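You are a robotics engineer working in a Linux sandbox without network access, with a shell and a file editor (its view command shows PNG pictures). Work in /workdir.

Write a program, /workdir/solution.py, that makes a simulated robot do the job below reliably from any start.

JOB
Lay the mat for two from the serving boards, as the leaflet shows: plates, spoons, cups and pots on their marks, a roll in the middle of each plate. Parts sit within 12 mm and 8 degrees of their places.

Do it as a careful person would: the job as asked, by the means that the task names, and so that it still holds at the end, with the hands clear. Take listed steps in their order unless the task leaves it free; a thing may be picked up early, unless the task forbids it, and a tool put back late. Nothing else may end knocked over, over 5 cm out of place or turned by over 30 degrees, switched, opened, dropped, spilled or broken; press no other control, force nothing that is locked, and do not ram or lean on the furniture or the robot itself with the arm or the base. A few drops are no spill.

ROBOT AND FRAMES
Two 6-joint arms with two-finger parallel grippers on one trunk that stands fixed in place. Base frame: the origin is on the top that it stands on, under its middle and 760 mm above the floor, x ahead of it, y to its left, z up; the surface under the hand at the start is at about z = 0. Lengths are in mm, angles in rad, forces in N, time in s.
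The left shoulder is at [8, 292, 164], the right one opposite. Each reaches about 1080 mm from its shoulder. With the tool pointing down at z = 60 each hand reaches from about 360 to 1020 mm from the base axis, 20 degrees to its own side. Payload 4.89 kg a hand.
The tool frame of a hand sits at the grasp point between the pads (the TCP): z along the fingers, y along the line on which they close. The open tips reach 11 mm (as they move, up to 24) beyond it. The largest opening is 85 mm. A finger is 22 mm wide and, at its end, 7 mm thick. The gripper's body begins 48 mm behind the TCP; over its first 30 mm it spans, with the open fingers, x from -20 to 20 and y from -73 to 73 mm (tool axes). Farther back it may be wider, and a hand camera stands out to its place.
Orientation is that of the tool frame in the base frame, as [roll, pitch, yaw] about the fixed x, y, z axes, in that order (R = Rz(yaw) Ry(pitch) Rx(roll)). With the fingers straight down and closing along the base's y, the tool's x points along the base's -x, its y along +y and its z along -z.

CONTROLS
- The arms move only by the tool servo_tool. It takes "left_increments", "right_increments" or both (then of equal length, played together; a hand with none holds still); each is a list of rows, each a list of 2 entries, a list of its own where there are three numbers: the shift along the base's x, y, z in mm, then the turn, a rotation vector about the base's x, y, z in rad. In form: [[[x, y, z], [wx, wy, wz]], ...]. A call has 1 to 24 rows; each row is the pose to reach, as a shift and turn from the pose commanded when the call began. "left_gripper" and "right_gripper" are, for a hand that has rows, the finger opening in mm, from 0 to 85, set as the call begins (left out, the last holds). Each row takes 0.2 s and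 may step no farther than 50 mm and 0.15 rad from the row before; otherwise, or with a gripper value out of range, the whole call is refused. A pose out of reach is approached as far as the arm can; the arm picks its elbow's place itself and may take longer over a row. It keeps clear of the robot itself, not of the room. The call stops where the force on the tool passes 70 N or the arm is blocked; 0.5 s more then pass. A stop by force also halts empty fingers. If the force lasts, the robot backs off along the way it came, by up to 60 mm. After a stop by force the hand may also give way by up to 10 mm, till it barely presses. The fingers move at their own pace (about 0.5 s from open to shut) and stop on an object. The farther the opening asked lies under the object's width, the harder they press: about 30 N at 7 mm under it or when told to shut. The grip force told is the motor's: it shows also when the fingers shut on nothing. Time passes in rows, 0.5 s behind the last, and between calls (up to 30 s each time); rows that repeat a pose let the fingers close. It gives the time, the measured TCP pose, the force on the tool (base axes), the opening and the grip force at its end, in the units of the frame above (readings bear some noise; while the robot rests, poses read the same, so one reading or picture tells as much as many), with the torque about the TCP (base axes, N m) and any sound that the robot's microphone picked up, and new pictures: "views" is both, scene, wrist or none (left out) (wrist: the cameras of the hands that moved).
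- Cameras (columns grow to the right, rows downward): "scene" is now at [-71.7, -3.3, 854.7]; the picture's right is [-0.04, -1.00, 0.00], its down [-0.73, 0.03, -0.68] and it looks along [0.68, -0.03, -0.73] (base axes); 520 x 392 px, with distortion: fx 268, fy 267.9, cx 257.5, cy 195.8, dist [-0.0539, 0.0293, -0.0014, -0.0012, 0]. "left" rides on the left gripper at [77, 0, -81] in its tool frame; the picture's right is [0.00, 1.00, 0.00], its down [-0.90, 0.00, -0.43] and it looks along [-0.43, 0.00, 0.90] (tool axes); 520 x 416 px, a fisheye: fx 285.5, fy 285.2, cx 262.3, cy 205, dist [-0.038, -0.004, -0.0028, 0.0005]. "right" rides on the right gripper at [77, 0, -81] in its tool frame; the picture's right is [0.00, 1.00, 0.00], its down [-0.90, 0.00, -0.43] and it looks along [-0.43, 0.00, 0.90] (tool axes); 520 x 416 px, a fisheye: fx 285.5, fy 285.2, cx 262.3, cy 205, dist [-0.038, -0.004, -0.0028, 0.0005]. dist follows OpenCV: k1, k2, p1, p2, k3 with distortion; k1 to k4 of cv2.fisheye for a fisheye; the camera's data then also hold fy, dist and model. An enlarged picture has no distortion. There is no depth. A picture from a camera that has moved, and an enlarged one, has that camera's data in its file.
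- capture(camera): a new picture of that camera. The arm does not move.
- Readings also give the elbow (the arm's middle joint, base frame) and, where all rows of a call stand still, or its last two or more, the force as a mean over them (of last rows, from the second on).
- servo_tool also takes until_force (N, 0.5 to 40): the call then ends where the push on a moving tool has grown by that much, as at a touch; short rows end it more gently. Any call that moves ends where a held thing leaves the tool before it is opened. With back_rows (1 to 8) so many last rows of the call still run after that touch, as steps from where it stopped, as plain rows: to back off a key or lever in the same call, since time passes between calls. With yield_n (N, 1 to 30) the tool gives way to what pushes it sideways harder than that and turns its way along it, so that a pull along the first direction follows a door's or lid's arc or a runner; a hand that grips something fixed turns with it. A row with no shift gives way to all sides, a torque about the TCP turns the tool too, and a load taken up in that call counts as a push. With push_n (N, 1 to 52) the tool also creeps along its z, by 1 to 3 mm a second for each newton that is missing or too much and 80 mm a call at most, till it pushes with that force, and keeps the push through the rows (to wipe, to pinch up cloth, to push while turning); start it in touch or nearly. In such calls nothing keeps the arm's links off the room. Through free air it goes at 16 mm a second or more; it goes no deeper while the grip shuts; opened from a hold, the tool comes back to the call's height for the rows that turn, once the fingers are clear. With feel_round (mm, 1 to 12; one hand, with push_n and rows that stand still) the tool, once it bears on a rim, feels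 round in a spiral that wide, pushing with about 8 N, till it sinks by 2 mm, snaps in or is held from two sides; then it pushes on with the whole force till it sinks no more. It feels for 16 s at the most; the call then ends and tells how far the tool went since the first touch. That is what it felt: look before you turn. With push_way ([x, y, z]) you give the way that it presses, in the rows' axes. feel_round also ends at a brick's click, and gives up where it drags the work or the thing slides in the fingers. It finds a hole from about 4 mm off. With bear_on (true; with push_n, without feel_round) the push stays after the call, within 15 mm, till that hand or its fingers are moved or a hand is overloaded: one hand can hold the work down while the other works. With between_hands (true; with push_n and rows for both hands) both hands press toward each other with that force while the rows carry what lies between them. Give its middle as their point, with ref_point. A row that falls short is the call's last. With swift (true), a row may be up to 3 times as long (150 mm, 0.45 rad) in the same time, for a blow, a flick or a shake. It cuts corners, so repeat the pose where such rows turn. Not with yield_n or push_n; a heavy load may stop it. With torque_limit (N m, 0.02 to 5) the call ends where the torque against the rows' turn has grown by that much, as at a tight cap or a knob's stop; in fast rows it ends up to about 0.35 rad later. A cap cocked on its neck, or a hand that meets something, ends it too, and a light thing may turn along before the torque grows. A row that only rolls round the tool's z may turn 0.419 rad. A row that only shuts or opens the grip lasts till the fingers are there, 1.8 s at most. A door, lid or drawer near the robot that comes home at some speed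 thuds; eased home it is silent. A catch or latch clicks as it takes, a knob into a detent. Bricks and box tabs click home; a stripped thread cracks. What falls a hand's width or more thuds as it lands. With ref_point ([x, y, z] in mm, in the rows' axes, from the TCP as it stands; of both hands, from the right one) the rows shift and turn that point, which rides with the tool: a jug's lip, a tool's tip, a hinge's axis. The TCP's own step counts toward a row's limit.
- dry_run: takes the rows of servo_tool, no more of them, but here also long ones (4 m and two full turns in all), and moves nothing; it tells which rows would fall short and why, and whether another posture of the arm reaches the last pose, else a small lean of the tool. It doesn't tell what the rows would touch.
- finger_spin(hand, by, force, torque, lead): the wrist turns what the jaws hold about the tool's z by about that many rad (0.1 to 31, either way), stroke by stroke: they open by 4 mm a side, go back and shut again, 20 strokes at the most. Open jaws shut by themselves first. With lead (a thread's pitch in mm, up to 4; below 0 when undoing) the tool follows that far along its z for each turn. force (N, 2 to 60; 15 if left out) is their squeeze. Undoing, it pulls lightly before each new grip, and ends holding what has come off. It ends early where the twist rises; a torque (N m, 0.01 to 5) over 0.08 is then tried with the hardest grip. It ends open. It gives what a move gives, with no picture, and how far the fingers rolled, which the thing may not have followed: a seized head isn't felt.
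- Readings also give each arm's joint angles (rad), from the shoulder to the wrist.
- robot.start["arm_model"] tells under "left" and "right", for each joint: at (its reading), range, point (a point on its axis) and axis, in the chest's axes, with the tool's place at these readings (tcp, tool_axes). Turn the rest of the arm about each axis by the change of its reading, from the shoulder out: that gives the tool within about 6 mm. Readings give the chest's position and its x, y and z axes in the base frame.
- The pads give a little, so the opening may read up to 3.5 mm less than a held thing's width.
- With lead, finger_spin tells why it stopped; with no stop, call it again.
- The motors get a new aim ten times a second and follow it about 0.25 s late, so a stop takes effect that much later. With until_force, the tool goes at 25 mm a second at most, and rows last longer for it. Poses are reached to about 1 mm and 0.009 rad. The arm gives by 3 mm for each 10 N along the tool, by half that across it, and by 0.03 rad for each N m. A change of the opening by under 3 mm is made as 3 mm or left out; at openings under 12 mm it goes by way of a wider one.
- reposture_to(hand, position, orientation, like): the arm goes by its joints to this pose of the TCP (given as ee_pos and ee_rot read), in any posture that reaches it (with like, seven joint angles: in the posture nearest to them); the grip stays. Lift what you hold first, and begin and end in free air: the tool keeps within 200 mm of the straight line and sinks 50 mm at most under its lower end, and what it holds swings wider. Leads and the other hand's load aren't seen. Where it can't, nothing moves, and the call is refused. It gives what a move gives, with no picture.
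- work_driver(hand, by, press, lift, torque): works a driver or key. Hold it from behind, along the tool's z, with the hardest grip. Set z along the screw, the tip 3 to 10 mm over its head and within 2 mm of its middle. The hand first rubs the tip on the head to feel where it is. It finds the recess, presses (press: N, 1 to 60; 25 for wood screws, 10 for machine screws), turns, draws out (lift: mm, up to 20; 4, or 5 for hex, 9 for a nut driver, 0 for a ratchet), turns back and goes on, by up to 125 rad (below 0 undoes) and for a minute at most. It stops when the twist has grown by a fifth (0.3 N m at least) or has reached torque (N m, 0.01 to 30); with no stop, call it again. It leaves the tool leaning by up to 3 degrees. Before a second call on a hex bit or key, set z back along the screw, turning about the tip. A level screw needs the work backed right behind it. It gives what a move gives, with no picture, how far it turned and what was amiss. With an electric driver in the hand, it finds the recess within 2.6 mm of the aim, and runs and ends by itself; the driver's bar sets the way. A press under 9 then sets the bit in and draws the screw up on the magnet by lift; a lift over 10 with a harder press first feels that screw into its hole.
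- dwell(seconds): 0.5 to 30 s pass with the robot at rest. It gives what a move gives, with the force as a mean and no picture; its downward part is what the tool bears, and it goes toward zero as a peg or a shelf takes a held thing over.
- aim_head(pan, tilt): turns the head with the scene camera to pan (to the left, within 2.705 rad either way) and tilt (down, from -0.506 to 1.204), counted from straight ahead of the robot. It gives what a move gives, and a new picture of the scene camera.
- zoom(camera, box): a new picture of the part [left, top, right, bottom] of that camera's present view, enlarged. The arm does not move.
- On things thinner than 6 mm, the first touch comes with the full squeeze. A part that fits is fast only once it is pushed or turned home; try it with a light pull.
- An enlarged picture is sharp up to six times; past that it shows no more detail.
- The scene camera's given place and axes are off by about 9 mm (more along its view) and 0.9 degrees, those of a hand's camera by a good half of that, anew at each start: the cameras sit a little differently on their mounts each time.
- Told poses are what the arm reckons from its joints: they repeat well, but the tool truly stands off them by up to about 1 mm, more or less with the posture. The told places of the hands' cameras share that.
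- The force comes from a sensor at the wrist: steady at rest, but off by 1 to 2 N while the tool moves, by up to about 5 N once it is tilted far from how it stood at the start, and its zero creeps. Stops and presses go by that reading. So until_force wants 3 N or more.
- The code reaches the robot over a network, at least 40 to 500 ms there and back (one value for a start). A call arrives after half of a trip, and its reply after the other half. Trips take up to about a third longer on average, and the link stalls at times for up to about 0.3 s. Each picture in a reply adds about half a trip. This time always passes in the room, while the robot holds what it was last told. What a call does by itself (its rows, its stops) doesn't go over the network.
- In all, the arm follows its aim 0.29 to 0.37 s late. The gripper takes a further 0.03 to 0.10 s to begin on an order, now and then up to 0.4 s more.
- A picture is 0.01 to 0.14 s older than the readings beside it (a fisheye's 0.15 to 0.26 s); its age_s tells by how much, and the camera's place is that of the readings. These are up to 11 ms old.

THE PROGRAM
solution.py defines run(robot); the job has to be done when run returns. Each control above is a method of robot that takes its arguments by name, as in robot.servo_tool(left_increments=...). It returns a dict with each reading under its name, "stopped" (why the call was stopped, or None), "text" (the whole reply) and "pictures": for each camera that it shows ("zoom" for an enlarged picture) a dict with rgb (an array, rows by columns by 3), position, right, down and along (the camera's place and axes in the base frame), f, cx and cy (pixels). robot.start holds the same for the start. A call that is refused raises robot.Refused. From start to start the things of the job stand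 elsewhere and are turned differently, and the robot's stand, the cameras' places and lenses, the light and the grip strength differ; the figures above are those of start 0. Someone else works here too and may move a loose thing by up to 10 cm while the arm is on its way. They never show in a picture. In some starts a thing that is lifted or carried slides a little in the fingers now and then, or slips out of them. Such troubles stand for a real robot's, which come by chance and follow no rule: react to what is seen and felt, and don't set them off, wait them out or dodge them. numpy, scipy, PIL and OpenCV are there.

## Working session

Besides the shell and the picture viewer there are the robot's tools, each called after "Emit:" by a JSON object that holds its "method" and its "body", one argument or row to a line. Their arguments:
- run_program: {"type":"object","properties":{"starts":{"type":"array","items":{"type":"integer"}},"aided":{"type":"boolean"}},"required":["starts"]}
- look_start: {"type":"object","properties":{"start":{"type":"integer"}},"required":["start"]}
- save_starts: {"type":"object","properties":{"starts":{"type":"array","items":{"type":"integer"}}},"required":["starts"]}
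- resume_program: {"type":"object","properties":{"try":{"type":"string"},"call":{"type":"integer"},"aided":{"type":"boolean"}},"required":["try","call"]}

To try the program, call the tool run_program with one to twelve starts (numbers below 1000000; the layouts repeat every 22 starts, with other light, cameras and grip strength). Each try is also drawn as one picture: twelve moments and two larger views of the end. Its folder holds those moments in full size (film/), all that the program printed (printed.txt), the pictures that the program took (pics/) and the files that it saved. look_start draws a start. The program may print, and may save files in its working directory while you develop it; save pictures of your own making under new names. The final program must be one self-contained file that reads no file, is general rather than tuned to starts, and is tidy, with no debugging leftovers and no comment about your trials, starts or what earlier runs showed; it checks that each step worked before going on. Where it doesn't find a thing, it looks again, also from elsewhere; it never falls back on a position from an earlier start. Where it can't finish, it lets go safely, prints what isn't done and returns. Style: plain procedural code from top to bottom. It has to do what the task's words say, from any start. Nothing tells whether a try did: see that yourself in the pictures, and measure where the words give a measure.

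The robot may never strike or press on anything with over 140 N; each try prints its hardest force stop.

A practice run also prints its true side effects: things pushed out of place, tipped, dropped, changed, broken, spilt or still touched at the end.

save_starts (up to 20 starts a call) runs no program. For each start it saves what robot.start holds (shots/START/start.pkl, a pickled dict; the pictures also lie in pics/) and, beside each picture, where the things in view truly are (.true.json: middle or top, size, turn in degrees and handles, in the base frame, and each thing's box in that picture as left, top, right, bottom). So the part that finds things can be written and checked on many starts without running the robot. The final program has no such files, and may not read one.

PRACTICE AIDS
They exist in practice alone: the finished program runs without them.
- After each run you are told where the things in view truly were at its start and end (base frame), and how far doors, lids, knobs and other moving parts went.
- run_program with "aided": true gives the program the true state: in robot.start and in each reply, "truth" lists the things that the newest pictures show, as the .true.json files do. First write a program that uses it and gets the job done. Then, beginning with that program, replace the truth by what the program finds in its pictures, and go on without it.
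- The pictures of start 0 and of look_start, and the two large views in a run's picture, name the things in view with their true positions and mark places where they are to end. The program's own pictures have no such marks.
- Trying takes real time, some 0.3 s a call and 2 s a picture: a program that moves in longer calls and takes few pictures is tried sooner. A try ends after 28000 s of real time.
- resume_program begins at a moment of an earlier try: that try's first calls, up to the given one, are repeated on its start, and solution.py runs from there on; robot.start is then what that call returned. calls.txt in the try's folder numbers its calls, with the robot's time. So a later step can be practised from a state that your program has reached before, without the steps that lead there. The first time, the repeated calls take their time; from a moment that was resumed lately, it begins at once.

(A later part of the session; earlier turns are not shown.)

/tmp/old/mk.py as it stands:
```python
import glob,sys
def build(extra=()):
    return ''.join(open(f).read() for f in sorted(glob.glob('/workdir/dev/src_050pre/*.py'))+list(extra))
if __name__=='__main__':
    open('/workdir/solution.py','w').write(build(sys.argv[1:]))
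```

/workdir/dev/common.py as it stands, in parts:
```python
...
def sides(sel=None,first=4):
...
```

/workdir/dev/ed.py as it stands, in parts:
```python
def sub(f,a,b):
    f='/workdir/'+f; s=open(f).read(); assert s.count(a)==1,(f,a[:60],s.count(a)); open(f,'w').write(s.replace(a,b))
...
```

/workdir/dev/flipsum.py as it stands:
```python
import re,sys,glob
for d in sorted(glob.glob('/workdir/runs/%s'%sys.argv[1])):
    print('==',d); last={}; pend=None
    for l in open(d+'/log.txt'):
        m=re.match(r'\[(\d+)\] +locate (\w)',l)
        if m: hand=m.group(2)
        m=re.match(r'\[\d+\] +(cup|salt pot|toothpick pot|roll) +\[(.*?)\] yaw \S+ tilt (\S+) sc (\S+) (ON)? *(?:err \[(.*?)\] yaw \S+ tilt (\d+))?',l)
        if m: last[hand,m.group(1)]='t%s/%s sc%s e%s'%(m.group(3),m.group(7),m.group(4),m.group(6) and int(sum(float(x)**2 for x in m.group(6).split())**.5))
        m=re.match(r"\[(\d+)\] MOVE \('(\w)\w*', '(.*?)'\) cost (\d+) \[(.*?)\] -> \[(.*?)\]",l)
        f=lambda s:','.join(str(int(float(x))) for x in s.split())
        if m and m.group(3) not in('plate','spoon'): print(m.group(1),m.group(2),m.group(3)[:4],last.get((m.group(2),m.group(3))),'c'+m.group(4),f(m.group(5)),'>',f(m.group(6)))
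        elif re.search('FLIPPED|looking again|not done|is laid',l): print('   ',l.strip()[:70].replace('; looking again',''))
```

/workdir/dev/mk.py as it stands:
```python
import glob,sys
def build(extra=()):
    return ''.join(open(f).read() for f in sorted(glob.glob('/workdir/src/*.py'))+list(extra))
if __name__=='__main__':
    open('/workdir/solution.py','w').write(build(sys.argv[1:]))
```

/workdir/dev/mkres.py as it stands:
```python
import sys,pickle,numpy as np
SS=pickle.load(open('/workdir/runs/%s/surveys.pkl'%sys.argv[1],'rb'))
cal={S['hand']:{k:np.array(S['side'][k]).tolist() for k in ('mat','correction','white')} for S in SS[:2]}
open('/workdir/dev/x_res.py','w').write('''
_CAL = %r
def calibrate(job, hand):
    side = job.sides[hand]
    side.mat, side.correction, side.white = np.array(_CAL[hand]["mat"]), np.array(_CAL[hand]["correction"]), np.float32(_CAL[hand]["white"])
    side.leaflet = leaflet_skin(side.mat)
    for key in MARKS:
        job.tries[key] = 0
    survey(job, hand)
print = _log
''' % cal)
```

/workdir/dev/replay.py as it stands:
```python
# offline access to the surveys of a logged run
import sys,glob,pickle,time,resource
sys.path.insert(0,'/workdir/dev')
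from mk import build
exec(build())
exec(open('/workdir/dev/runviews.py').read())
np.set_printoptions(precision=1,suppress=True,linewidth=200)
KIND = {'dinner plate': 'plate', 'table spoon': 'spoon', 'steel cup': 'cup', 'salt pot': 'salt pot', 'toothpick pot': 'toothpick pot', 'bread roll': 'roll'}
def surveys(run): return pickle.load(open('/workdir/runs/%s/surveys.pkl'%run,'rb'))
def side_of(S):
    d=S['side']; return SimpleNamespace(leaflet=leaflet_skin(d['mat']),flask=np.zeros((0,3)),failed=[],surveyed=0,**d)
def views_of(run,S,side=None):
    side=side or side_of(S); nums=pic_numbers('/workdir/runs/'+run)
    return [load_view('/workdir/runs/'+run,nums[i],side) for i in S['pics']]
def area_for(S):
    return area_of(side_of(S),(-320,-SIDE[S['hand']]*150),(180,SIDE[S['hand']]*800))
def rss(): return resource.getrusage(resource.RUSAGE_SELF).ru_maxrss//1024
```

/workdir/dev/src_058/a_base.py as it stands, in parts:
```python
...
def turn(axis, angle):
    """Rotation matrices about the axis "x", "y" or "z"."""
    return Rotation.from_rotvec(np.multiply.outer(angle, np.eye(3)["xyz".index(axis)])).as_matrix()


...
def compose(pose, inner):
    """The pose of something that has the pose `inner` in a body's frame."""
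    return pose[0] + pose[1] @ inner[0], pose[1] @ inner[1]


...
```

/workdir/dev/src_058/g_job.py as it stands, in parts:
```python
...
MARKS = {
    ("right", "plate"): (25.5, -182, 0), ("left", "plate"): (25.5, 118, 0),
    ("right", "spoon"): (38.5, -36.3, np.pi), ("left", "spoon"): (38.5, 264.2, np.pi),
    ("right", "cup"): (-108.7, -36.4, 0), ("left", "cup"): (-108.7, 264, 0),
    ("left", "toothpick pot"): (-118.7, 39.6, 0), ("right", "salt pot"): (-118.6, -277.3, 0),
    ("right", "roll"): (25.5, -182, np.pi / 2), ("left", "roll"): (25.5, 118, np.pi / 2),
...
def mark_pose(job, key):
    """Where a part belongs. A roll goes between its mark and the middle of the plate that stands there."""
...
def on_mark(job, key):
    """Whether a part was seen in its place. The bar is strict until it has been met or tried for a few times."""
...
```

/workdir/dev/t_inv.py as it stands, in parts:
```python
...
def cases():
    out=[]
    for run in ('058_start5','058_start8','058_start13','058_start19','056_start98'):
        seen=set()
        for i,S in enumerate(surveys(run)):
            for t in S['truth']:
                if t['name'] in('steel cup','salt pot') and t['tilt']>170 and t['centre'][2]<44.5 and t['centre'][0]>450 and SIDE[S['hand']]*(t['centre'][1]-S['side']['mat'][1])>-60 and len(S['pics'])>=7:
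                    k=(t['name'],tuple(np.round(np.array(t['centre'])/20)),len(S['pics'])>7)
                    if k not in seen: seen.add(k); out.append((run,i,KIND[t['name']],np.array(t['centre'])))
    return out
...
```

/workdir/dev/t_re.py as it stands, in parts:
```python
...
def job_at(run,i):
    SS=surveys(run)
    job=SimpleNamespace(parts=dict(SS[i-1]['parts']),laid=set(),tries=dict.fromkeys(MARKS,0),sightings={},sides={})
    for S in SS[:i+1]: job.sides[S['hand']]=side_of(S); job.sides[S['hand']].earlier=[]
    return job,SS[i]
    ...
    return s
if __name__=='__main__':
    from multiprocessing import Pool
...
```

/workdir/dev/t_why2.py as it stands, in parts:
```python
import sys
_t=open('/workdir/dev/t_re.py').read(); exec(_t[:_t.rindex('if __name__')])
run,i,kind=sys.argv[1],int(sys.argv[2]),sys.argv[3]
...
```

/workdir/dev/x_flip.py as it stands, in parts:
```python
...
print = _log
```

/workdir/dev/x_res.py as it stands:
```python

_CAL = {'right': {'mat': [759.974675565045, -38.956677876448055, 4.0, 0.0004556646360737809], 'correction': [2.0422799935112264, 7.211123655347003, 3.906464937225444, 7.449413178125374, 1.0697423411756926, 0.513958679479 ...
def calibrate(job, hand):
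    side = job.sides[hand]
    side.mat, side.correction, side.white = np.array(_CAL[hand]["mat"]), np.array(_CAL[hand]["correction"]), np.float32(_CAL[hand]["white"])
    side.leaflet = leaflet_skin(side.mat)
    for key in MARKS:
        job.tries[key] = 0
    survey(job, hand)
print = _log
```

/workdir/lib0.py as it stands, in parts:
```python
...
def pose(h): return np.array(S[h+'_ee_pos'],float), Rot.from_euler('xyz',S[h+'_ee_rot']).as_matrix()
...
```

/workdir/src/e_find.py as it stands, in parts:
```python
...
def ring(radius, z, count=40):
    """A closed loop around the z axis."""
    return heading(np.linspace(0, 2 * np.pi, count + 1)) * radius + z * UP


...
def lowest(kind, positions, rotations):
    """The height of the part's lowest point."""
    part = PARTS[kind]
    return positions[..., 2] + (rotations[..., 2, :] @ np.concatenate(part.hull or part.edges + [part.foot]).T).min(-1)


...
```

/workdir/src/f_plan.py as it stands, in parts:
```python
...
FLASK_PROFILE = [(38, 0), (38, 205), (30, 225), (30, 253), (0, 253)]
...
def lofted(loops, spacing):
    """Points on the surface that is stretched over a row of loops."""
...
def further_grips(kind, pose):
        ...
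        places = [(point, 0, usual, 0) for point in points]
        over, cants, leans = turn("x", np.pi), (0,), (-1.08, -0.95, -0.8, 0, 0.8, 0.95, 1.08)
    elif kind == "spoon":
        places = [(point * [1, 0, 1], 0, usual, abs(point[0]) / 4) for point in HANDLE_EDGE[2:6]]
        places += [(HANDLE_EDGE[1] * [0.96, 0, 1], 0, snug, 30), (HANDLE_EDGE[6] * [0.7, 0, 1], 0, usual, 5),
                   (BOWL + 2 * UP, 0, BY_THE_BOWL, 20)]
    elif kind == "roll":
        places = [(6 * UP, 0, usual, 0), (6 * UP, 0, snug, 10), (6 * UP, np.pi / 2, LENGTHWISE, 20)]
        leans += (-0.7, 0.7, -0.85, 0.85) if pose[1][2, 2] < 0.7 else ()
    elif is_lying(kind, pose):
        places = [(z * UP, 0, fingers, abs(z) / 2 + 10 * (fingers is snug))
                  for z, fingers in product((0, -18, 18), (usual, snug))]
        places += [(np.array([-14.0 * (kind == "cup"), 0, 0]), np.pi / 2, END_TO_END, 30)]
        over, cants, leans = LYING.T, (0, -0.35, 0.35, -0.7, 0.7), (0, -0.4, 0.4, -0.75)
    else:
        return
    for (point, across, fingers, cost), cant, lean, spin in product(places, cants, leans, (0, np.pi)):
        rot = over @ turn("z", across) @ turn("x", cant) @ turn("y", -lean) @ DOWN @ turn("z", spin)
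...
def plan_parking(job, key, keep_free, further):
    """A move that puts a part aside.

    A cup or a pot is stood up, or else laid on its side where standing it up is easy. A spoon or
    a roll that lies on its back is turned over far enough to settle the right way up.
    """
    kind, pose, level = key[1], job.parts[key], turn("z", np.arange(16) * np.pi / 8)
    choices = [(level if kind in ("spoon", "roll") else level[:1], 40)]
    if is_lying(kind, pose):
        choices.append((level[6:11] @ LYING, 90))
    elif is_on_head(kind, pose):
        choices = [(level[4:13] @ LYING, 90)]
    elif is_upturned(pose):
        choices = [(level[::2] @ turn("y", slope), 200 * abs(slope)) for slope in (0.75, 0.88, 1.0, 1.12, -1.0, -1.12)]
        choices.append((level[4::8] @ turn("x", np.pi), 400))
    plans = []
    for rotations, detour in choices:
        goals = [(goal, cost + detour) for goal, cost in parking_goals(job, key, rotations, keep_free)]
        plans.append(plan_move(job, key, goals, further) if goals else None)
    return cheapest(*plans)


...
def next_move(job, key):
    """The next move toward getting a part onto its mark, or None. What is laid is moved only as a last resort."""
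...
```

```bash
cd /workdir && python - <<'E'
import sys; sys.path.insert(0,'dev')
from ed import *
sub('src/f_plan.py','''        leans += (-0.7, 0.7, -0.85, 0.85) if pose[1][2, 2] < 0.7 else ()
''','''        leans = leans if pose[1][2, 2] > 0.7 else (-1.5, -1.15, -0.8, 0.8, 1.15, 1.5)
''')
sub('src/f_plan.py','''        choices.append((level[4::8] @ turn("x", np.pi), 400))
''','''        choices.append((level[4::8] @ turn("x", np.pi), 400))
    elif kind == "roll" and pose[1][2, 2] < 0.7:
        choices += [(level[::2] @ turn("x", slope), 100) for slope in (-0.7, 0.7)]
''')
sub('src/f_plan.py','''    a roll that lies on its back is turned over far enough to settle the right way up.''','''    a roll that lies on its back or its side is turned over far enough to settle the right way up.''')
E
cat > dev/t_side.py <<'E'
import sys
_t=open('/workdir/dev/t_re.py').read(); exec(_t[:_t.rindex('if __name__')])
def work(c):
    h,x,y,yaw,tilt=c
    job,S=job_at('058_start13',64); job.parts={}; key=h,'roll'
    for k in MARKS: job.parts[k]=mark_pose(job,k)
    job.sides['left'].flask=np.array([600,655,0])+lofted([ring(*size) for size in FLASK_PROFILE],6)
    rot=turn('z',yaw)@turn('x',tilt); pos=np.array([x,y,8-lowest('roll',np.zeros(3),rot)]); job.parts[key]=pos,rot
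    job.laid={k for k in MARKS if on_mark(job,k)}; t0=time.process_time(); plan=next_move(job,key)
    return '%s %s %.0fs '%(c,'',time.process_time()-t0)+(plan and '%s cost %.0f -> %s tilt %.0f w%d z %s > %s'%(plan.key[1],plan.cost,plan.goal[0],np.degrees(np.arccos(plan.goal[1][2,2])),plan.grip.fingers.wide,10*compose(plan.start,plan.grip)[1][:,2],10*compose(plan.goal,plan.grip)[1][:,2]) or 'NONE')
from multiprocessing import Pool
C=[(h,x,y,yaw,t) for (h,x,y) in (('left',870,450),('right',860,-480),('right',700,-420)) for yaw in (0.2,1.0,1.8,2.6) for t in (-1.5,1.2)]
with Pool(2) as p: print('\n'.join(p.map(work,C,1)))
E
OMP_NUM_THREADS=1 timeout 550 python dev/t_side.py
```

```text
('left', 870, 450, 0.2, -1.5)  6s roll cost 105 -> [810.1 449.   28. ] tilt 0 w85 z [ 0.7 -3.4 -9.4] > [-3.5  8.4 -4.1]
('left', 870, 450, 0.2, 1.2)  6s roll cost 94 -> [846.1 473.   28. ] tilt nan w85 z [-0.8  3.8 -9.2] > [-2.7  6.6 -7. ]
('left', 870, 450, 1.0, -1.5)  6s roll cost 143 -> [846.1 425.   37.2] tilt 40 w85 z [  0.   0. -10.] > [ 0.   7.2 -7. ]
('left', 870, 450, 1.0, 1.2)  6s roll cost 143 -> [870.1 389.   37.2] tilt 40 w85 z [ -0.4   0.3 -10. ] > [ 4.3 -0.  -9. ]
('left', 870, 450, 1.8, -1.5)  7s roll cost 101 -> [810.1 449.   28. ] tilt 0 w85 z [ 3.3  0.8 -9.4] > [-3.5  8.4 -4.1]
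('left', 870, 450, 1.8, 1.2)  6s roll cost 141 -> [870.1 389.   37.2] tilt 40 w85 z [ -0.5  -0.1 -10. ] > [ 4.3 -0.  -9. ]
('left', 870, 450, 2.6, -1.5)  6s roll cost 95 -> [846.1 473.   28. ] tilt 0 w85 z [ 3.3  5.5 -7.6] > [ 0.   7.2 -7. ]
('left', 870, 450, 2.6, 1.2)  6s roll cost 86 -> [846.1 473.   28. ] tilt nan w85 z [-2.  -3.3 -9.2] > [-2.7  6.6 -7. ]
('right', 860, -480, 0.2, -1.5)  5s roll cost 83 -> [ 830.1 -476.7   28. ] tilt nan w85 z [ 1.3 -6.3 -7.6] > [ 2.7  6.6 -7. ]
('right', 860, -480, 0.2, 1.2)  5s roll cost 83 -> [ 842.1 -524.7   28. ] tilt 0 w85 z [-0.8  3.8 -9.2] > [-0.  -7.2 -7. ]
('right', 860, -480, 1.0, -1.5)  5s roll cost 89 -> [ 830.1 -476.7   28. ] tilt 0 w85 z [ 5.4 -3.5 -7.6] > [ 5.1  5.1 -7. ]
('right', 860, -480, 1.0, 1.2)  5s roll cost 94 -> [ 830.1 -476.7   28. ] tilt nan w85 z [ -0.4   0.3 -10. ] > [-3.5 -8.4 -4.1]
('right', 860, -480, 1.8, -1.5)  5s roll cost 91 -> [ 830.1 -476.7   28. ] tilt 0 w85 z [ 6.3  1.5 -7.6] > [ 5.1  5.1 -7. ]
('right', 860, -480, 1.8, 1.2)  5s roll cost 90 -> [ 830.1 -476.7   28. ] tilt 0 w85 z [ -0.5  -0.1 -10. ] > [ 0.   9.1 -4.1]
('right', 860, -480, 2.6, -1.5)  5s roll cost 83 -> [ 830.1 -476.7   28. ] tilt 0 w85 z [ 3.3  5.5 -7.6] > [-0.  -7.2 -7. ]
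('right', 860, -480, 2.6, 1.2)  5s roll cost 84 -> [ 830.1 -476.7   28. ] tilt 0 w85 z [-2.  -3.3 -9.2] > [ 0.   7.2 -7. ]
('right', 700, -420, 0.2, -1.5)  5s roll cost 129 -> [ 674.1 -440.7   28. ] tilt 0 w85 z [ 0.7 -3.4 -9.4] > [ 0.   9.1 -4.1]
('right', 700, -420, 0.2, 1.2)  6s roll cost 85 -> [ 698.1 -476.7   28. ] tilt nan w85 z [-0.8  3.8 -9.2] > [-2.7 -6.6 -7. ]
('right', 700, -420, 1.0, -1.5)  6s roll cost 98 -> [ 674.1 -440.7   28. ] tilt 0 w85 z [ 2.9 -1.9 -9.4] > [ 0.   9.1 -4.1]
('right', 700, -420, 1.0, 1.2)  6s roll cost 85 -> [ 698.1 -476.7   28. ] tilt 0 w85 z [-3.3  2.1 -9.2] > [ 6.6 -2.7 -7. ]
('right', 700, -420, 1.8, -1.5)  6s roll cost 100 -> [ 674.1 -440.7   28. ] tilt 0 w85 z [ 6.3  1.5 -7.6] > [ 5.1  5.1 -7. ]
('right', 700, -420, 1.8, 1.2)  5s roll cost 85 -> [ 722.1 -440.7   28. ] tilt 0 w85 z [-3.8 -0.9 -9.2] > [ 7.2 -0.  -7. ]
('right', 700, -420, 2.6, -1.5)  5s roll cost 92 -> [ 722.1 -440.7   28. ] tilt 0 w85 z [ 3.3  5.5 -7.6] > [ 6.6  2.7 -7. ]
('right', 700, -420, 2.6, 1.2)  5s roll cost 88 -> [ 674.1 -440.7   28. ] tilt 0 w85 z [ -0.3  -0.4 -10. ] > [ 0.   9.1 -4.1]/workdir/dev/t_side.py:10: RuntimeWarning: invalid value encountered in arccos
  return '%s %s %.0fs '%(c,'',time.process_time()-t0)+(plan and '%s cost %.0f -> %s tilt %.0f w%d z %s > %s'%(plan.key[1],plan.cost,plan.goal[0],np.degrees(np.arccos(plan.goal[1][2,2])),plan.grip.fingers.wide,10*compose(plan.start,plan.grip)[1][:,2],10*compose(plan.goal,plan.grip)[1][:,2]) or 'NONE')
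/workdir/dev/t_side.py:10: RuntimeWarning: invalid value encountered in arccos
  return '%s %s %.0fs '%(c,'',time.process_time()-t0)+(plan and '%s cost %.0f -> %s tilt %.0f w%d z %s > %s'%(plan.key[1],plan.cost,plan.goal[0],np.degrees(np.arccos(plan.goal[1][2,2])),plan.grip.fingers.wide,10*compose(plan.start,plan.grip)[1][:,2],10*compose(plan.goal,plan.grip)[1][:,2]) or 'NONE')
```

```bash
cd /workdir && python dev/mkres.py 058_start13 && python dev/mk.py dev/log.py dev/x_res.py && python -c "import ast;ast.parse(open('/workdir/solution.py').read())"
```

```text
(no output)
```

Emit:
{"method": "resume_program", "body": {
  "try": "058_start13",
  "call": 1350,
  "aided": true
}}

```text
start 13: the program crashed; ended at 3610 s after 35 calls; force stops 0; side effects: none; picture: runs/059_start13/film.png
truly, at the start (base frame, mm): dinner plate middle [675.0, -543.0, 22.0], turned 90.0 degrees; table spoon middle [644.0, -335.0, 13.0], turned -41.0 degrees; steel cup middle [877.0, -366.0, 44.0], turned 23.0 degrees; bread roll middle [855.0, -480.0, 28.0], turned -180.0 degrees; salt pot middle [773.0, -374.0, 45.0], turned -20.0 degrees; dinner plate middle [690.0, 463.0, 22.0], turned 90.0 degrees; table spoon middle [676.0, 276.0, 13.0], turned -162.0 degrees; steel cup middle [899.0, 282.0, 44.0], turned 145.0 degrees; bread roll middle [869.0, 422.0, 28.0], turned -177.0 degrees; toothpick pot middle [891.0, 558.0, 45.0], turned -169.0 degrees; table laying leaflet middle [535.0, -40.0, 143.0], turned 90.0 degrees; printed table mat middle [760.0, -40.0, 2.0], turned 90.0 degrees; left serving board middle [725.0, -510.0, 4.0], turned 90.0 degrees; right serving board middle [740.0, 430.0, 4.0], turned 90.0 degrees; red cloth middle [408.0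, -651.0, 13.0], its own corners [[357.0, -520.0, 3.0], [331.0, -669.0, 6.0], [351.0, -742.0, 23.0], [466.0, -549.0, 21.0]], 51% lying open; bag of rolls middle [253.0, 80.0, 30.0]
truly, at the end (base frame, mm): dinner plate middle [788.0, -220.0, 18.0], turned 105.0 degrees; table spoon middle [797.0, -76.0, 12.0], turned 179.0 degrees; steel cup middle [830.0, -602.0, 44.0], turned -59.0 degrees; bread roll middle [786.0, -222.0, 27.0], turned 90.0 degrees; salt pot middle [636.0, -404.0, 26.0], turned -45.0 degrees; dinner plate middle [785.0, 81.0, 18.0], turned 119.0 degrees; table spoon middle [798.0, 225.0, 12.0], turned -180.0 degrees; steel cup middle [654.0, 221.0, 40.0], turned 69.0 degrees; bread roll middle [870.0, 450.0, 34.0], turned -158.0 degrees; toothpick pot middle [640.0, 0.0, 41.0], turned 129.0 degrees; left serving board middle [725.0, -510.0, 4.0], turned 90.0 degrees; right serving board middle [740.0, 430.0, 4.0], turned 90.0 degrees; lid middle [600.0, 655.0, 238.0], turned -90.0 degrees; red cloth middle [408.0, -651.0, 13.0], its own corners [[357.0, -520.0, 3.0], [331.0, -669.0, 6.0], [351.0, -742.0, 23.0], [466.0, -549.0, 21.0]], 51% lying open
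Traceback (most recent call last):
  File "solution.py", line 1571, in run
    _run(_Robot(robot))
    ~~~~^^^^^^^^^^^^^^^
  File "solution.py", line 1486, in run
    lay_the_mat(job)
    ~~~~~~~~~~~^^^^^
  File "solution.py", line 1460, in lay_the_mat
    calibrate(job, hand)
    ~~~~~~~~~^^^^^^^^^^^
  File "solution.py", line 1576, in calibrate
    side.mat, side.correction, side.white = np.array(_CAL[hand]["mat"]), np.array(_CAL[hand]["correction"]), np.float32(_CAL[hand]["white"])
                                                     ~~~~^^^^^^
KeyError: 'left'
```

```bash
cd /workdir && sed -i 's/for S in SS\[:2\]}/for S in SS[::-1]}/' dev/mkres.py && python dev/mkres.py 058_start13 && python dev/mk.py dev/log.py dev/x_res.py && grep -c "'left': {" solution.py
```

```text
1
```

Emit:
{"method": "resume_program", "body": {
  "try": "058_start13",
  "call": 1350,
  "aided": true
}}

```text
start 13: the program ran to its end; ended at 4406 s after 386 calls; force stops 0; side effects: none; picture: runs/060_start13/film.png
truly, at the start (base frame, mm): dinner plate middle [675.0, -543.0, 22.0], turned 90.0 degrees; table spoon middle [644.0, -335.0, 13.0], turned -41.0 degrees; steel cup middle [877.0, -366.0, 44.0], turned 23.0 degrees; bread roll middle [855.0, -480.0, 28.0], turned -180.0 degrees; salt pot middle [773.0, -374.0, 45.0], turned -20.0 degrees; dinner plate middle [690.0, 463.0, 22.0], turned 90.0 degrees; table spoon middle [676.0, 276.0, 13.0], turned -162.0 degrees; steel cup middle [899.0, 282.0, 44.0], turned 145.0 degrees; bread roll middle [869.0, 422.0, 28.0], turned -177.0 degrees; toothpick pot middle [891.0, 558.0, 45.0], turned -169.0 degrees; table laying leaflet middle [535.0, -40.0, 143.0], turned 90.0 degrees; printed table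 mat middle [760.0, -40.0, 2.0], turned 90.0 degrees; left serving board middle [725.0, -510.0, 4.0], turned 90.0 degrees; right serving board middle [740.0, 430.0, 4.0], turned 90.0 degrees; red cloth middle [408.0, -651.0, 13.0], its own corners [[357.0, -520.0, 3.0], [331.0, -669.0, 6.0], [351.0, -742.0, 23.0], [466.0, -549.0, 21.0]], 51% lying open; bag of rolls middle [253.0, 80.0, 30.0]
truly, at the end (base frame, mm): dinner plate middle [788.0, -220.0, 18.0], turned 105.0 degrees; table spoon middle [797.0, -76.0, 12.0], turned 179.0 degrees; steel cup middle [647.0, -76.0, 40.0], turned -81.0 degrees; bread roll middle [786.0, -222.0, 27.0], turned 90.0 degrees; salt pot middle [642.0, -316.0, 41.0], turned 174.0 degrees; dinner plate middle [785.0, 81.0, 18.0], turned 119.0 degrees; table spoon middle [798.0, 225.0, 12.0], turned -180.0 degrees; steel cup middle [654.0, 221.0, 40.0], turned 69.0 degrees; bread roll middle [784.0, 80.0, 27.0], turned 90.0 degrees; toothpick pot middle [640.0, 0.0, 41.0], turned 129.0 degrees; left serving board middle [725.0, -510.0, 4.0], turned 90.0 degrees; right serving board middle [740.0, 430.0, 4.0], turned 90.0 degrees
```

```bash
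cd /workdir && python dev/flipsum.py '060_*' | cut -c1-160; cat dev/ends.py | head -30; python dev/ends.py '060_*'
```

```text
== /workdir/runs/060_start13
59 r cup t180/180 sc0.36 e1 c114 828,-602,44 > 842,-576,35
    [81] the right hand was held up on its way (stopped in row 11 (right h
128 r cup t90/86 sc0.36 e1 c44 839,-561,34 > 651,-75,40
    [173] the right salt pot is out of reach
    [211] the right salt pot is out of reach
249 r salt t90/90 sc0.31 e1 c31 636,-402,26 > 641,-316,41
285 l roll t88/63 sc0.36 e4 c101 869,454,31 > 810,449,28
    [308] the left hand was held up on its way (stopped in row 16 (left ha
346 l roll t0/0 sc0.63 e1 c46 815,450,28 > 784,80,26
    [386] the mat is laid
# one row per run: the parts in the last pictures.  ends.py 'glob' [out]
exec(open('/workdir/dev/crop.py').read().split("if __name__")[0])
import os
rows=[]
for d in sorted(sum((glob.glob('/workdir/runs/'+p) for p in sys.argv[1].split(',')),[])):
    run=os.path.basename(d)
    if not os.path.exists(d+'/calls.txt') or not os.path.exists(d+'/surveys.pkl'): continue
    SS=surveys(run); row=[]
    for hand in SIDE:
        S=[s for s in SS if s['hand']==hand][-1]; S['pics']=S['pics'][:7]; views=views_of(run,S)
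        for key in MARKS:
            if key[0]!=hand or key[1]=='plate': continue
            x,y,_=MARKS[key]; p=from_frame(S['side']['mat'],[x-(55 if key[1]=='spoon' else 0),y,PARTS[key[1]].size[2]])
            def q(v):
                c=project(v,p); return length(c-260)/260+2*length(unit(p-v.place)[:2])
            v=min(views,key=q); row.append(crops([v],p,48,140,cols=1))
    im=np.hstack(row); cv2.putText(im,run,(2,12),0,0.45,(0,255,255),1); rows.append(im)
cv2.imwrite('/workdir/v/'+(sys.argv[2] if len(sys.argv)>2 else 'ends.png'),np.vstack(rows))
Traceback (most recent call last):
  File "/workdir/dev/ends.py", line 10, in <module>
    S=[s for s in SS if s['hand']==hand][-1]; S['pics']=S['pics'][:7]; views=views_of(run,S)
                                                                             ~~~~~~~~^^^^^^^
  File "<string>", line 14, in views_of
IndexError: list index out of range
```

View /workdir/runs/060_start13/film.png

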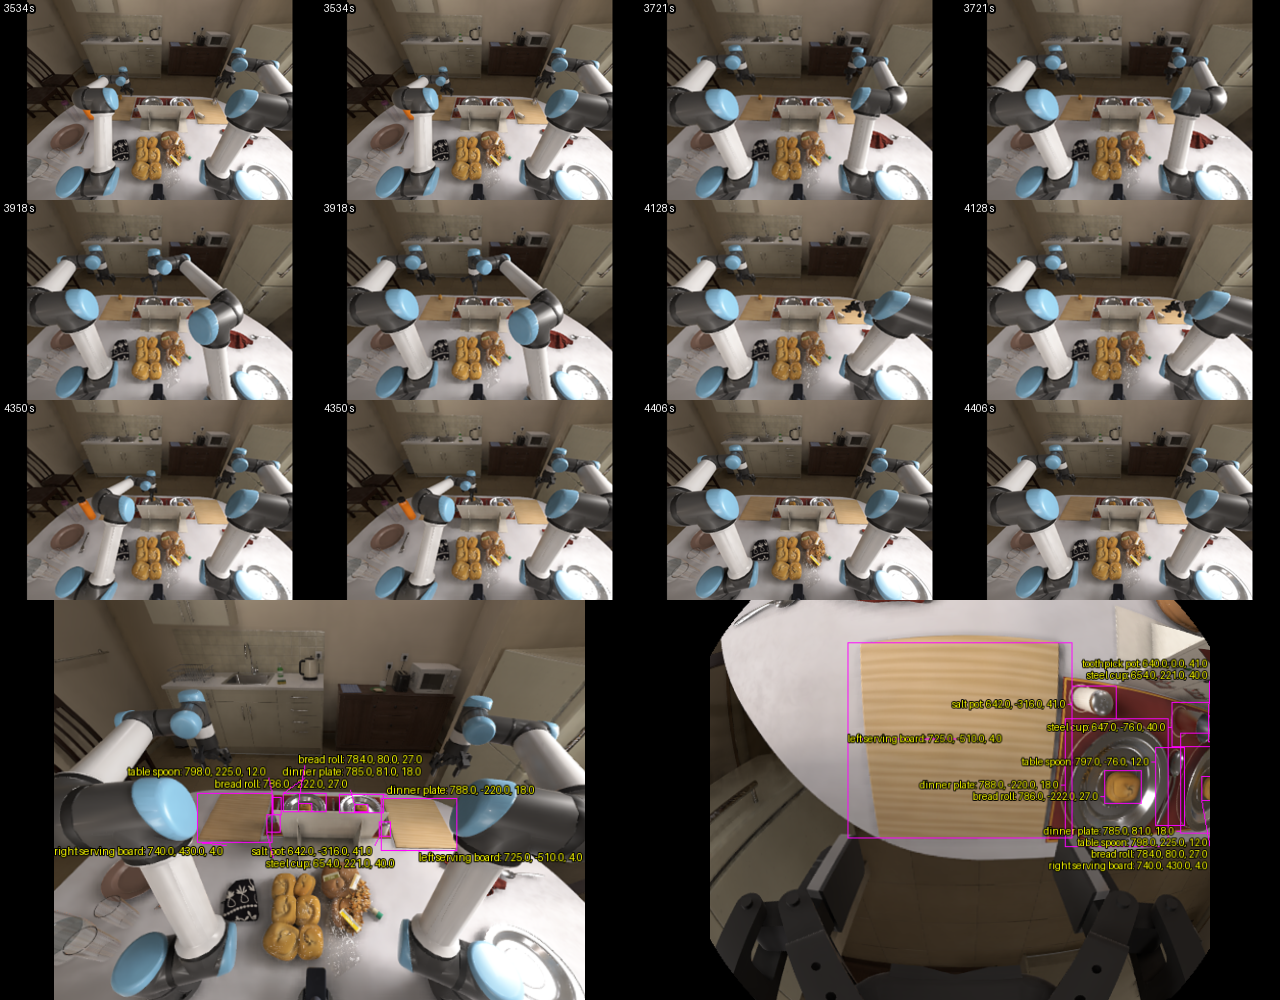

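```bash
cd /workdir && grep -v "plate  \|spoon  \|print" runs/060_start13/log.txt | awk -F'[][]' '($2>=59 && $2<=81)||($2>=150 && $2<=255)||($2>=285&&$2<=308)' | cut -c1-200
```

```text
[59]   locate left 2.0s clock 3666.3 board [740.1 431.    8.    0. ] flask 1980
[59]      cup           [653.7 220.8  36.9] yaw 3.1 tilt 0 sc 0.31 ON err [-0.3 -0.2 -3.1] yaw 0.0 tilt 0
[59]      toothpick pot [638.5   4.3  41. ] yaw -4.2 tilt 0 sc 0.40 ON err [-1.5  4.3  0. ] yaw 0.0 tilt 0
[59]      roll          [869.6 454.1  31.5] yaw 11.9 tilt 88 sc 0.36    err [-0.4  4.1 -2.5] yaw 169.9 tilt 63
[59] MOVE ('right', 'cup') cost 114 [ 828.9 -602.6   44. ] -> [ 842.1 -576.7   35.3] tool [ 828.9 -602.6   50. ] [ 3.5  6.1 -7.1] [ 842.1 -570.7   35.3] [-0.  -7.1 -7.1] lift 25
[61]     servo r 8 uf 3.5 pos [ 829.2 -601.7   95.1] F [ 0.6 -0.2  3.7] w 74.3 ff 0.0 |  []
[62]     close look True [1.2 2.1 0.3] 0.38
[63]     servo r 13 uf 3.5 pos [ 828.6 -603.    50. ] F [ 0.6 -0.2  3.8] w 74.3 ff 0.1 |  []
[64]     servo r 4 uf None pos [ 828.6 -603.1   50.2] F [ 0.7 -0.3  3.8] w 52.0 ff 21.8 |  []
[67]     servo r 19 uf None pos [ 837.7 -584.    73.2] F [ 0.2  0.4 -0.5] w 44.5 ff 0.1 | stopped in row 11 (right hand): the held thing left the tool; the comm []
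[73]     holds False 44.5 0.1 [ 0.3  0.8 -0.3] [-9.  3. -2.]
[79]     holds False 44.5 0.0 [ 0.7  0.1 -0.5] [-1.  9. -3.]
[80]     servo r 4 uf None pos [ 837.6 -584.1   73. ] F [ 0.4  0.4 -0.3] w 66.4 ff 0.1 |  []
[81] TROUBLE the right hand was held up on its way (stopped in row 11 (right hand): the held thing left the tool; the commanded pose is now the measured one)
[81] the right hand was held up on its way (stopped in row 11 (right hand): the held thing left the tool; the commanded pose is now the measured one); looking again
[154]   locate right 7.8s clock 3897.3 board [ 724.1 -510.7    8.     0. ] flask 0
[154]      cup           [645.  -73.9  36.7] yaw -1.1 tilt 0 sc 0.45    err [-2.   2.1 -3.3] yaw 0.0 tilt 0
[154]      salt pot      [ 635.8 -403.2   25.7] yaw 44.9 tilt 90 sc 0.25    err [-0.2  0.8 -0.3] yaw 0.0 tilt 90
[154]      roll          [ 785.  -221.3   28. ] yaw 89.5 tilt 0 sc 0.56 ON err [-1.   0.7  1. ] yaw -0.5 tilt 0
[173]   locate right 18.0s clock 3938.5 board [ 724.1 -506.7    8.     0. ] flask 0
[173]      cup           [645.8 -75.8  38.6] yaw -1.7 tilt 0 sc 0.35 ON err [-1.2  0.2 -1.4] yaw 0.0 tilt 0
[173]      salt pot      [ 477.3 -568.6   17.6] yaw 85.7 tilt 90 sc 0.28    
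[173]      roll          [ 785.1 -220.8   26.9] yaw 90.0 tilt 0 sc 0.50 ON err [-0.9  1.2 -0.1] yaw -0.0 tilt 0
[173] the right salt pot is out of reach; looking again
[201]   locate right 8.6s clock 4002.3 board [ 724.1 -506.7    8.     0. ] flask 0
[201]      cup           [645.3 -73.9  37.9] yaw -0.1 tilt 0 sc 0.47 ON err [-1.7  2.1 -2.1] yaw 0.0 tilt 0
[201]      salt pot      [ 636.3 -402.3   25. ] yaw -135.3 tilt 90 sc 0.37    err [ 0.3  1.7 -1. ] yaw 0.0 tilt 90
[201]      roll          [ 785.1 -220.8   27.5] yaw 89.1 tilt 0 sc 0.56 ON err [-0.9  1.2  0.5] yaw -0.9 tilt 0
[211]   locate right 9.9s clock 4028.9 board [ 724.1 -506.7    8.     0. ] flask 0
[211]      cup           [645.3 -73.9  38. ] yaw -0.2 tilt 0 sc 0.47 ON err [-1.7  2.1 -2. ] yaw 0.0 tilt 0
[211]      salt pot      [ 477.4 -574.3   16.3] yaw 81.7 tilt 90 sc 0.32    
[211]      roll          [ 785.1 -220.8   27.4] yaw 89.5 tilt 0 sc 0.53 ON err [-0.9  1.2  0.4] yaw -0.5 tilt 0
[211] the right salt pot is out of reach; looking again
[239]   locate right 8.6s clock 4084.7 board [ 724.1 -506.7    8.     0. ] flask 0
[239]      cup           [645.3 -73.9  38.2] yaw -0.1 tilt 0 sc 0.46 ON err [-1.7  2.1 -1.8] yaw 0.0 tilt 0
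[239]      salt pot      [ 636.3 -402.4   26.1] yaw -135.3 tilt 90 sc 0.38    err [0.3 1.6 0.1] yaw 0.0 tilt 90
[239]      roll          [ 785.  -220.9   27.5] yaw 88.8 tilt 0 sc 0.56 ON err [-1.   1.1  0.5] yaw -1.2 tilt 0
[249]   locate right 12.0s clock 4111.4 board [ 724.1 -506.7    8.     0. ] flask 0
[249]      cup           [645.3 -73.9  38.2] yaw 0.0 tilt 0 sc 0.46 ON err [-1.7  2.1 -1.8] yaw 0.0 tilt 0
[249]      salt pot      [ 636.5 -402.3   26.3] yaw -135.5 tilt 90 sc 0.31    err [0.5 1.7 0.3] yaw 0.0 tilt 90
[249]      roll          [ 785.  -221.    27.6] yaw 89.8 tilt 0 sc 0.53 ON err [-1.   1.   0.6] yaw -0.2 tilt 0
[249] MOVE ('right', 'salt pot') cost 31 [ 636.5 -402.3   26.3] -> [ 641.7 -316.2   41. ] tool [ 627.4 -411.2   33.1] [ 5.   5.  -7.1] [ 640.  -322.7   53.8] [ 1.8  6.8 -7.1] lift 40
[251]     servo r 11 uf 3.5 pos [ 627.9 -410.9   77.9] F [0.7 0.5 4. ] w 56.3 ff 0.1 |  []
[252]     close look True [0.7 0.7 0.7] 0.16
[253]     servo r 13 uf 3.5 pos [ 627.  -411.4   32.8] F [1.  0.1 3.9] w 56.3 ff 0.1 |  []
[254]     servo r 4 uf None pos [ 627.  -411.3   33.1] F [1.3 0.2 4.1] w 35.6 ff 22.3 |  []
[285]   locate right 2.0s clock 4199.2 board [ 724.1 -506.7    8.     0. ] flask 0
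[285]      cup           [645.6 -76.4  39.7] yaw -1.7 tilt 0 sc 0.44 ON err [-1.4 -0.4 -0.3] yaw 0.0 tilt 0
[285]      salt pot      [ 641.1 -315.1   42.8] yaw 2.1 tilt 0 sc 0.37 ON err [-0.9  0.9  1.8] yaw 0.0 tilt 0
[285]      roll          [ 785.2 -221.1   27.2] yaw 89.6 tilt 0 sc 0.49 ON err [-0.8  0.9  0.2] yaw -0.4 tilt 0
[285] MOVE ('left', 'roll') cost 101 [869.6 454.1  31.5] -> [810.1 449.   28. ] tool [869.2 462.3  36.9] [-1.3 -4.1 -9. ] [812.1 444.2  36.3] [-3.5  8.4 -4.1] lift 25
[287]     servo l 8 uf 3.5 pos [871.2 469.1  95.6] F [ 1.2  0.9 -0.1] w 84.8 ff 0.2 |  []
[288]     close look True [-0.9 -1.1 -0.1] 0.25
[289]     servo l 16 uf 3.5 pos [869.3 462.2  37. ] F [1.3 0.8 0.4] w 84.8 ff 0.1 |  []
[290]     servo l 4 uf None pos [869.3 462.2  36.9] F [1.6 0.7 0.1] w 78.8 ff 0.0 |  []
[291]     servo l 4 uf None pos [869.3 462.3  37.1] F [1.6 0.8 1. ] w 65.2 ff 0.9 |  []
[294]     servo l 18 uf None pos [813.4 445.3  64.7] F [ 0.3 -0.6  0.3] w 64.8 ff 0.1 | stopped in row 16 (left hand): the held thing left the tool; the comma []
[300]     holds False 64.8 0.1 [ 0.1 -0.5  0.3] [21.  3. -5.]
[306]     holds False 64.8 0.1 [ 0.1 -0.4  0. ] [24.  4. -6.]
[307]     servo l 4 uf None pos [813.4 445.4  64.6] F [ 0.3 -0.5  0.3] w 78.8 ff 0.0 |  []
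[308] TROUBLE the left hand was held up on its way (stopped in row 16 (left hand): the held thing left the tool; the commanded pose is now the measured one)
[308] the left hand was held up on its way (stopped in row 16 (left hand): the held thing left the tool; the commanded pose is now the measured one); looking again
```

```bash
cd /workdir && OMP_NUM_THREADS=1 python dev/crop.py 058_start13 58 477 -574 17 70
```

```text
(no output)
```

View /workdir/v/crop.png

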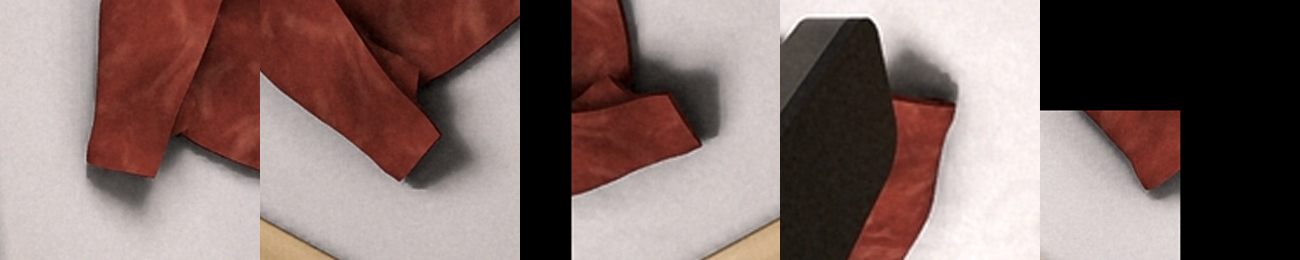

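```bash
cd /workdir && cat dev/t_drop.py dev/t_seq.py
```

```text
# find the dropped parts offline and compare with the truth:  t_drop.py [kinds,...] [runs glob]
import sys,os
exec(open('/workdir/dev/replay.py').read())
from multiprocessing import Pool
cv2.setNumThreads(1)
def cases(pattern):
    out=[]
    for d in sorted(sum((glob.glob('/workdir/runs/'+p) for p in pattern.split(',')),[])):
        run=os.path.basename(d); SS=surveys(run)
        for i,S in enumerate(SS):
            if S.get('final'): out.append((run,i))
    return out
def truths(run,i):
    SS=surveys(run); T={}
    for S in [s for s in SS if s.get('final')]:
        for t in S['truth']:
            if t['name'] in KIND and t['centre'][0]>350 and abs(t['centre'][1]-S['side']['mat'][1])<800:
                T[(t['name'],tuple(np.round(np.array(t['centre'])/8)))]=t
    res={}
    for kind in PARTS:
        L=sorted([t for t in T.values() if KIND[t['name']]==kind],key=lambda t:t['centre'][1])
        if L: res[kind]=L[0] if SS[i]['hand']=='right' else L[-1]
    return res
def work(a):
    run,i,kinds,n=a; S=surveys(run)[i]; S['pics']=S['pics'][:n]; side=side_of(S); views=views_of(run,S,side); T=truths(run,i); out=[]
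    E=dict(surveys(run)[S['hand']=='left']); E['pics']=E['pics'][1:8]; earlier=views_of(run,E,side)
    for hand,kind in MARKS:
        if hand!=S['hand'] or kind not in kinds or kind not in T: continue
        t=T[kind]; t0=time.process_time()
        old=E['parts'].get((hand,kind),(np.zeros(3),))[0]
        globals()['change_map']=lambda v,e,g: np.float32(0.03+0.9*((length((g-t['centre'])[...,:2])<(90 if kind=='spoon' else 48))|(length((g-old)[...,:2])<55)))
        best=[0,None]; r0=refine
        def rf(*a):
            r=r0(*a)
            if r.score>best[0]: best[:]=r.score,r.pose
            return r
        globals()['refine']=rf
        taken=[np.array(x['centre']) for x in S['truth'] if x['name'] in KIND and length(np.array(x['centre'])-t['centre'])>12 and (KIND[x['name']]==kind or PARTS[kind].hull and PARTS[KIND[x['name']]].hull)]
        f=find(views,kind,area_for(S),None,taken,earlier)
        globals()['refine']=r0
        pose=straightened(side,views,kind,f.pose) if f else best[1]
        e=pose[0]-t['centre']; tilt=np.degrees(np.arccos(np.clip(pose[1][2,2],-1,1)))
        bad=not f or length(e)>5 or abs(tilt-t['tilt'])>12
        out.append(('%-3s %s %d %-5s %-8s true %s tilt %3d | %s sc %.2f err %s tilt %.0f  %.0fs'%('BAD' if bad else '',run[9:],i,hand,kind[:8],np.array(t['centre'],int),t['tilt'],'ok  ' if f else 'NONE',f.score if f else best[0],e,tilt,time.process_time()-t0),(run,i,kind,pose if f else None)))
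    return out
if __name__=='__main__':
    kinds=sys.argv[1].split(',') if len(sys.argv)>1 else ['spoon','cup','salt pot','toothpick pot','roll']
    jobs=[(r,i,kinds,int(os.environ.get('N',14))) for r,i in cases(sys.argv[2] if len(sys.argv)>2 else '047_*,048_*')]
    with Pool(2) as p: res=sum(p.map(work,jobs,1),[])
    for line,_ in sorted(res,key=lambda r:r[1][2]):
        if line.startswith('BAD') or not os.environ.get('Q'): print(line)
    print(sum(l.startswith('BAD') for l,_ in res),'bad of',len(res))
    old=pickle.load(open('/workdir/dev/found.pkl','rb')) if os.path.exists('/workdir/dev/found.pkl') else {}
    old.update({r[:3]:r[3] for _,r in res}); pickle.dump(old,open('/workdir/dev/found.pkl','wb'))
# replay find() over the surveys of logged runs with the true change maps:  t_seq.py RUN kind [first last]
exec(open('/workdir/dev/replay.py').read())
from multiprocessing import Pool
cv2.setNumThreads(1)
run=sys.argv[1]; SS=surveys(run); hand=sys.argv[2]; kind=sys.argv[3]
def work(i):
    S=SS[i]; side=side_of(S); views=views_of(run,S,side)
    full=[j for j in range(i) if SS[j]['hand']==hand and all(k in SS[j]['parts'] for k in MARKS if k[0]==hand)]
    E=SS[full[-1] if len(sys.argv)<7 else int(sys.argv[6])]; earlier=views_of(run,E,side)[:7]
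    if E is SS[0] or E is SS[1]: earlier=views_of(run,E,side)[1:8]
    taken=[pose[0] for k,pose in S['parts'].items() if k!=(hand,kind) and (k[1]==kind or PARTS[k[1]].hull and PARTS[kind].hull)]
    f=find(views,kind,area_for(S),None,taken,earlier)
    return i,len(views),f and (round(f.score,2),f.trust,f.pose[0],int(np.degrees(np.arccos(min(1,f.pose[1][2,2])))))
with Pool(2) as p:
    for r in p.map(work,[i for i in range(int(sys.argv[4]),int(sys.argv[5])) if SS[i]['hand']==hand],1): print(r)
```

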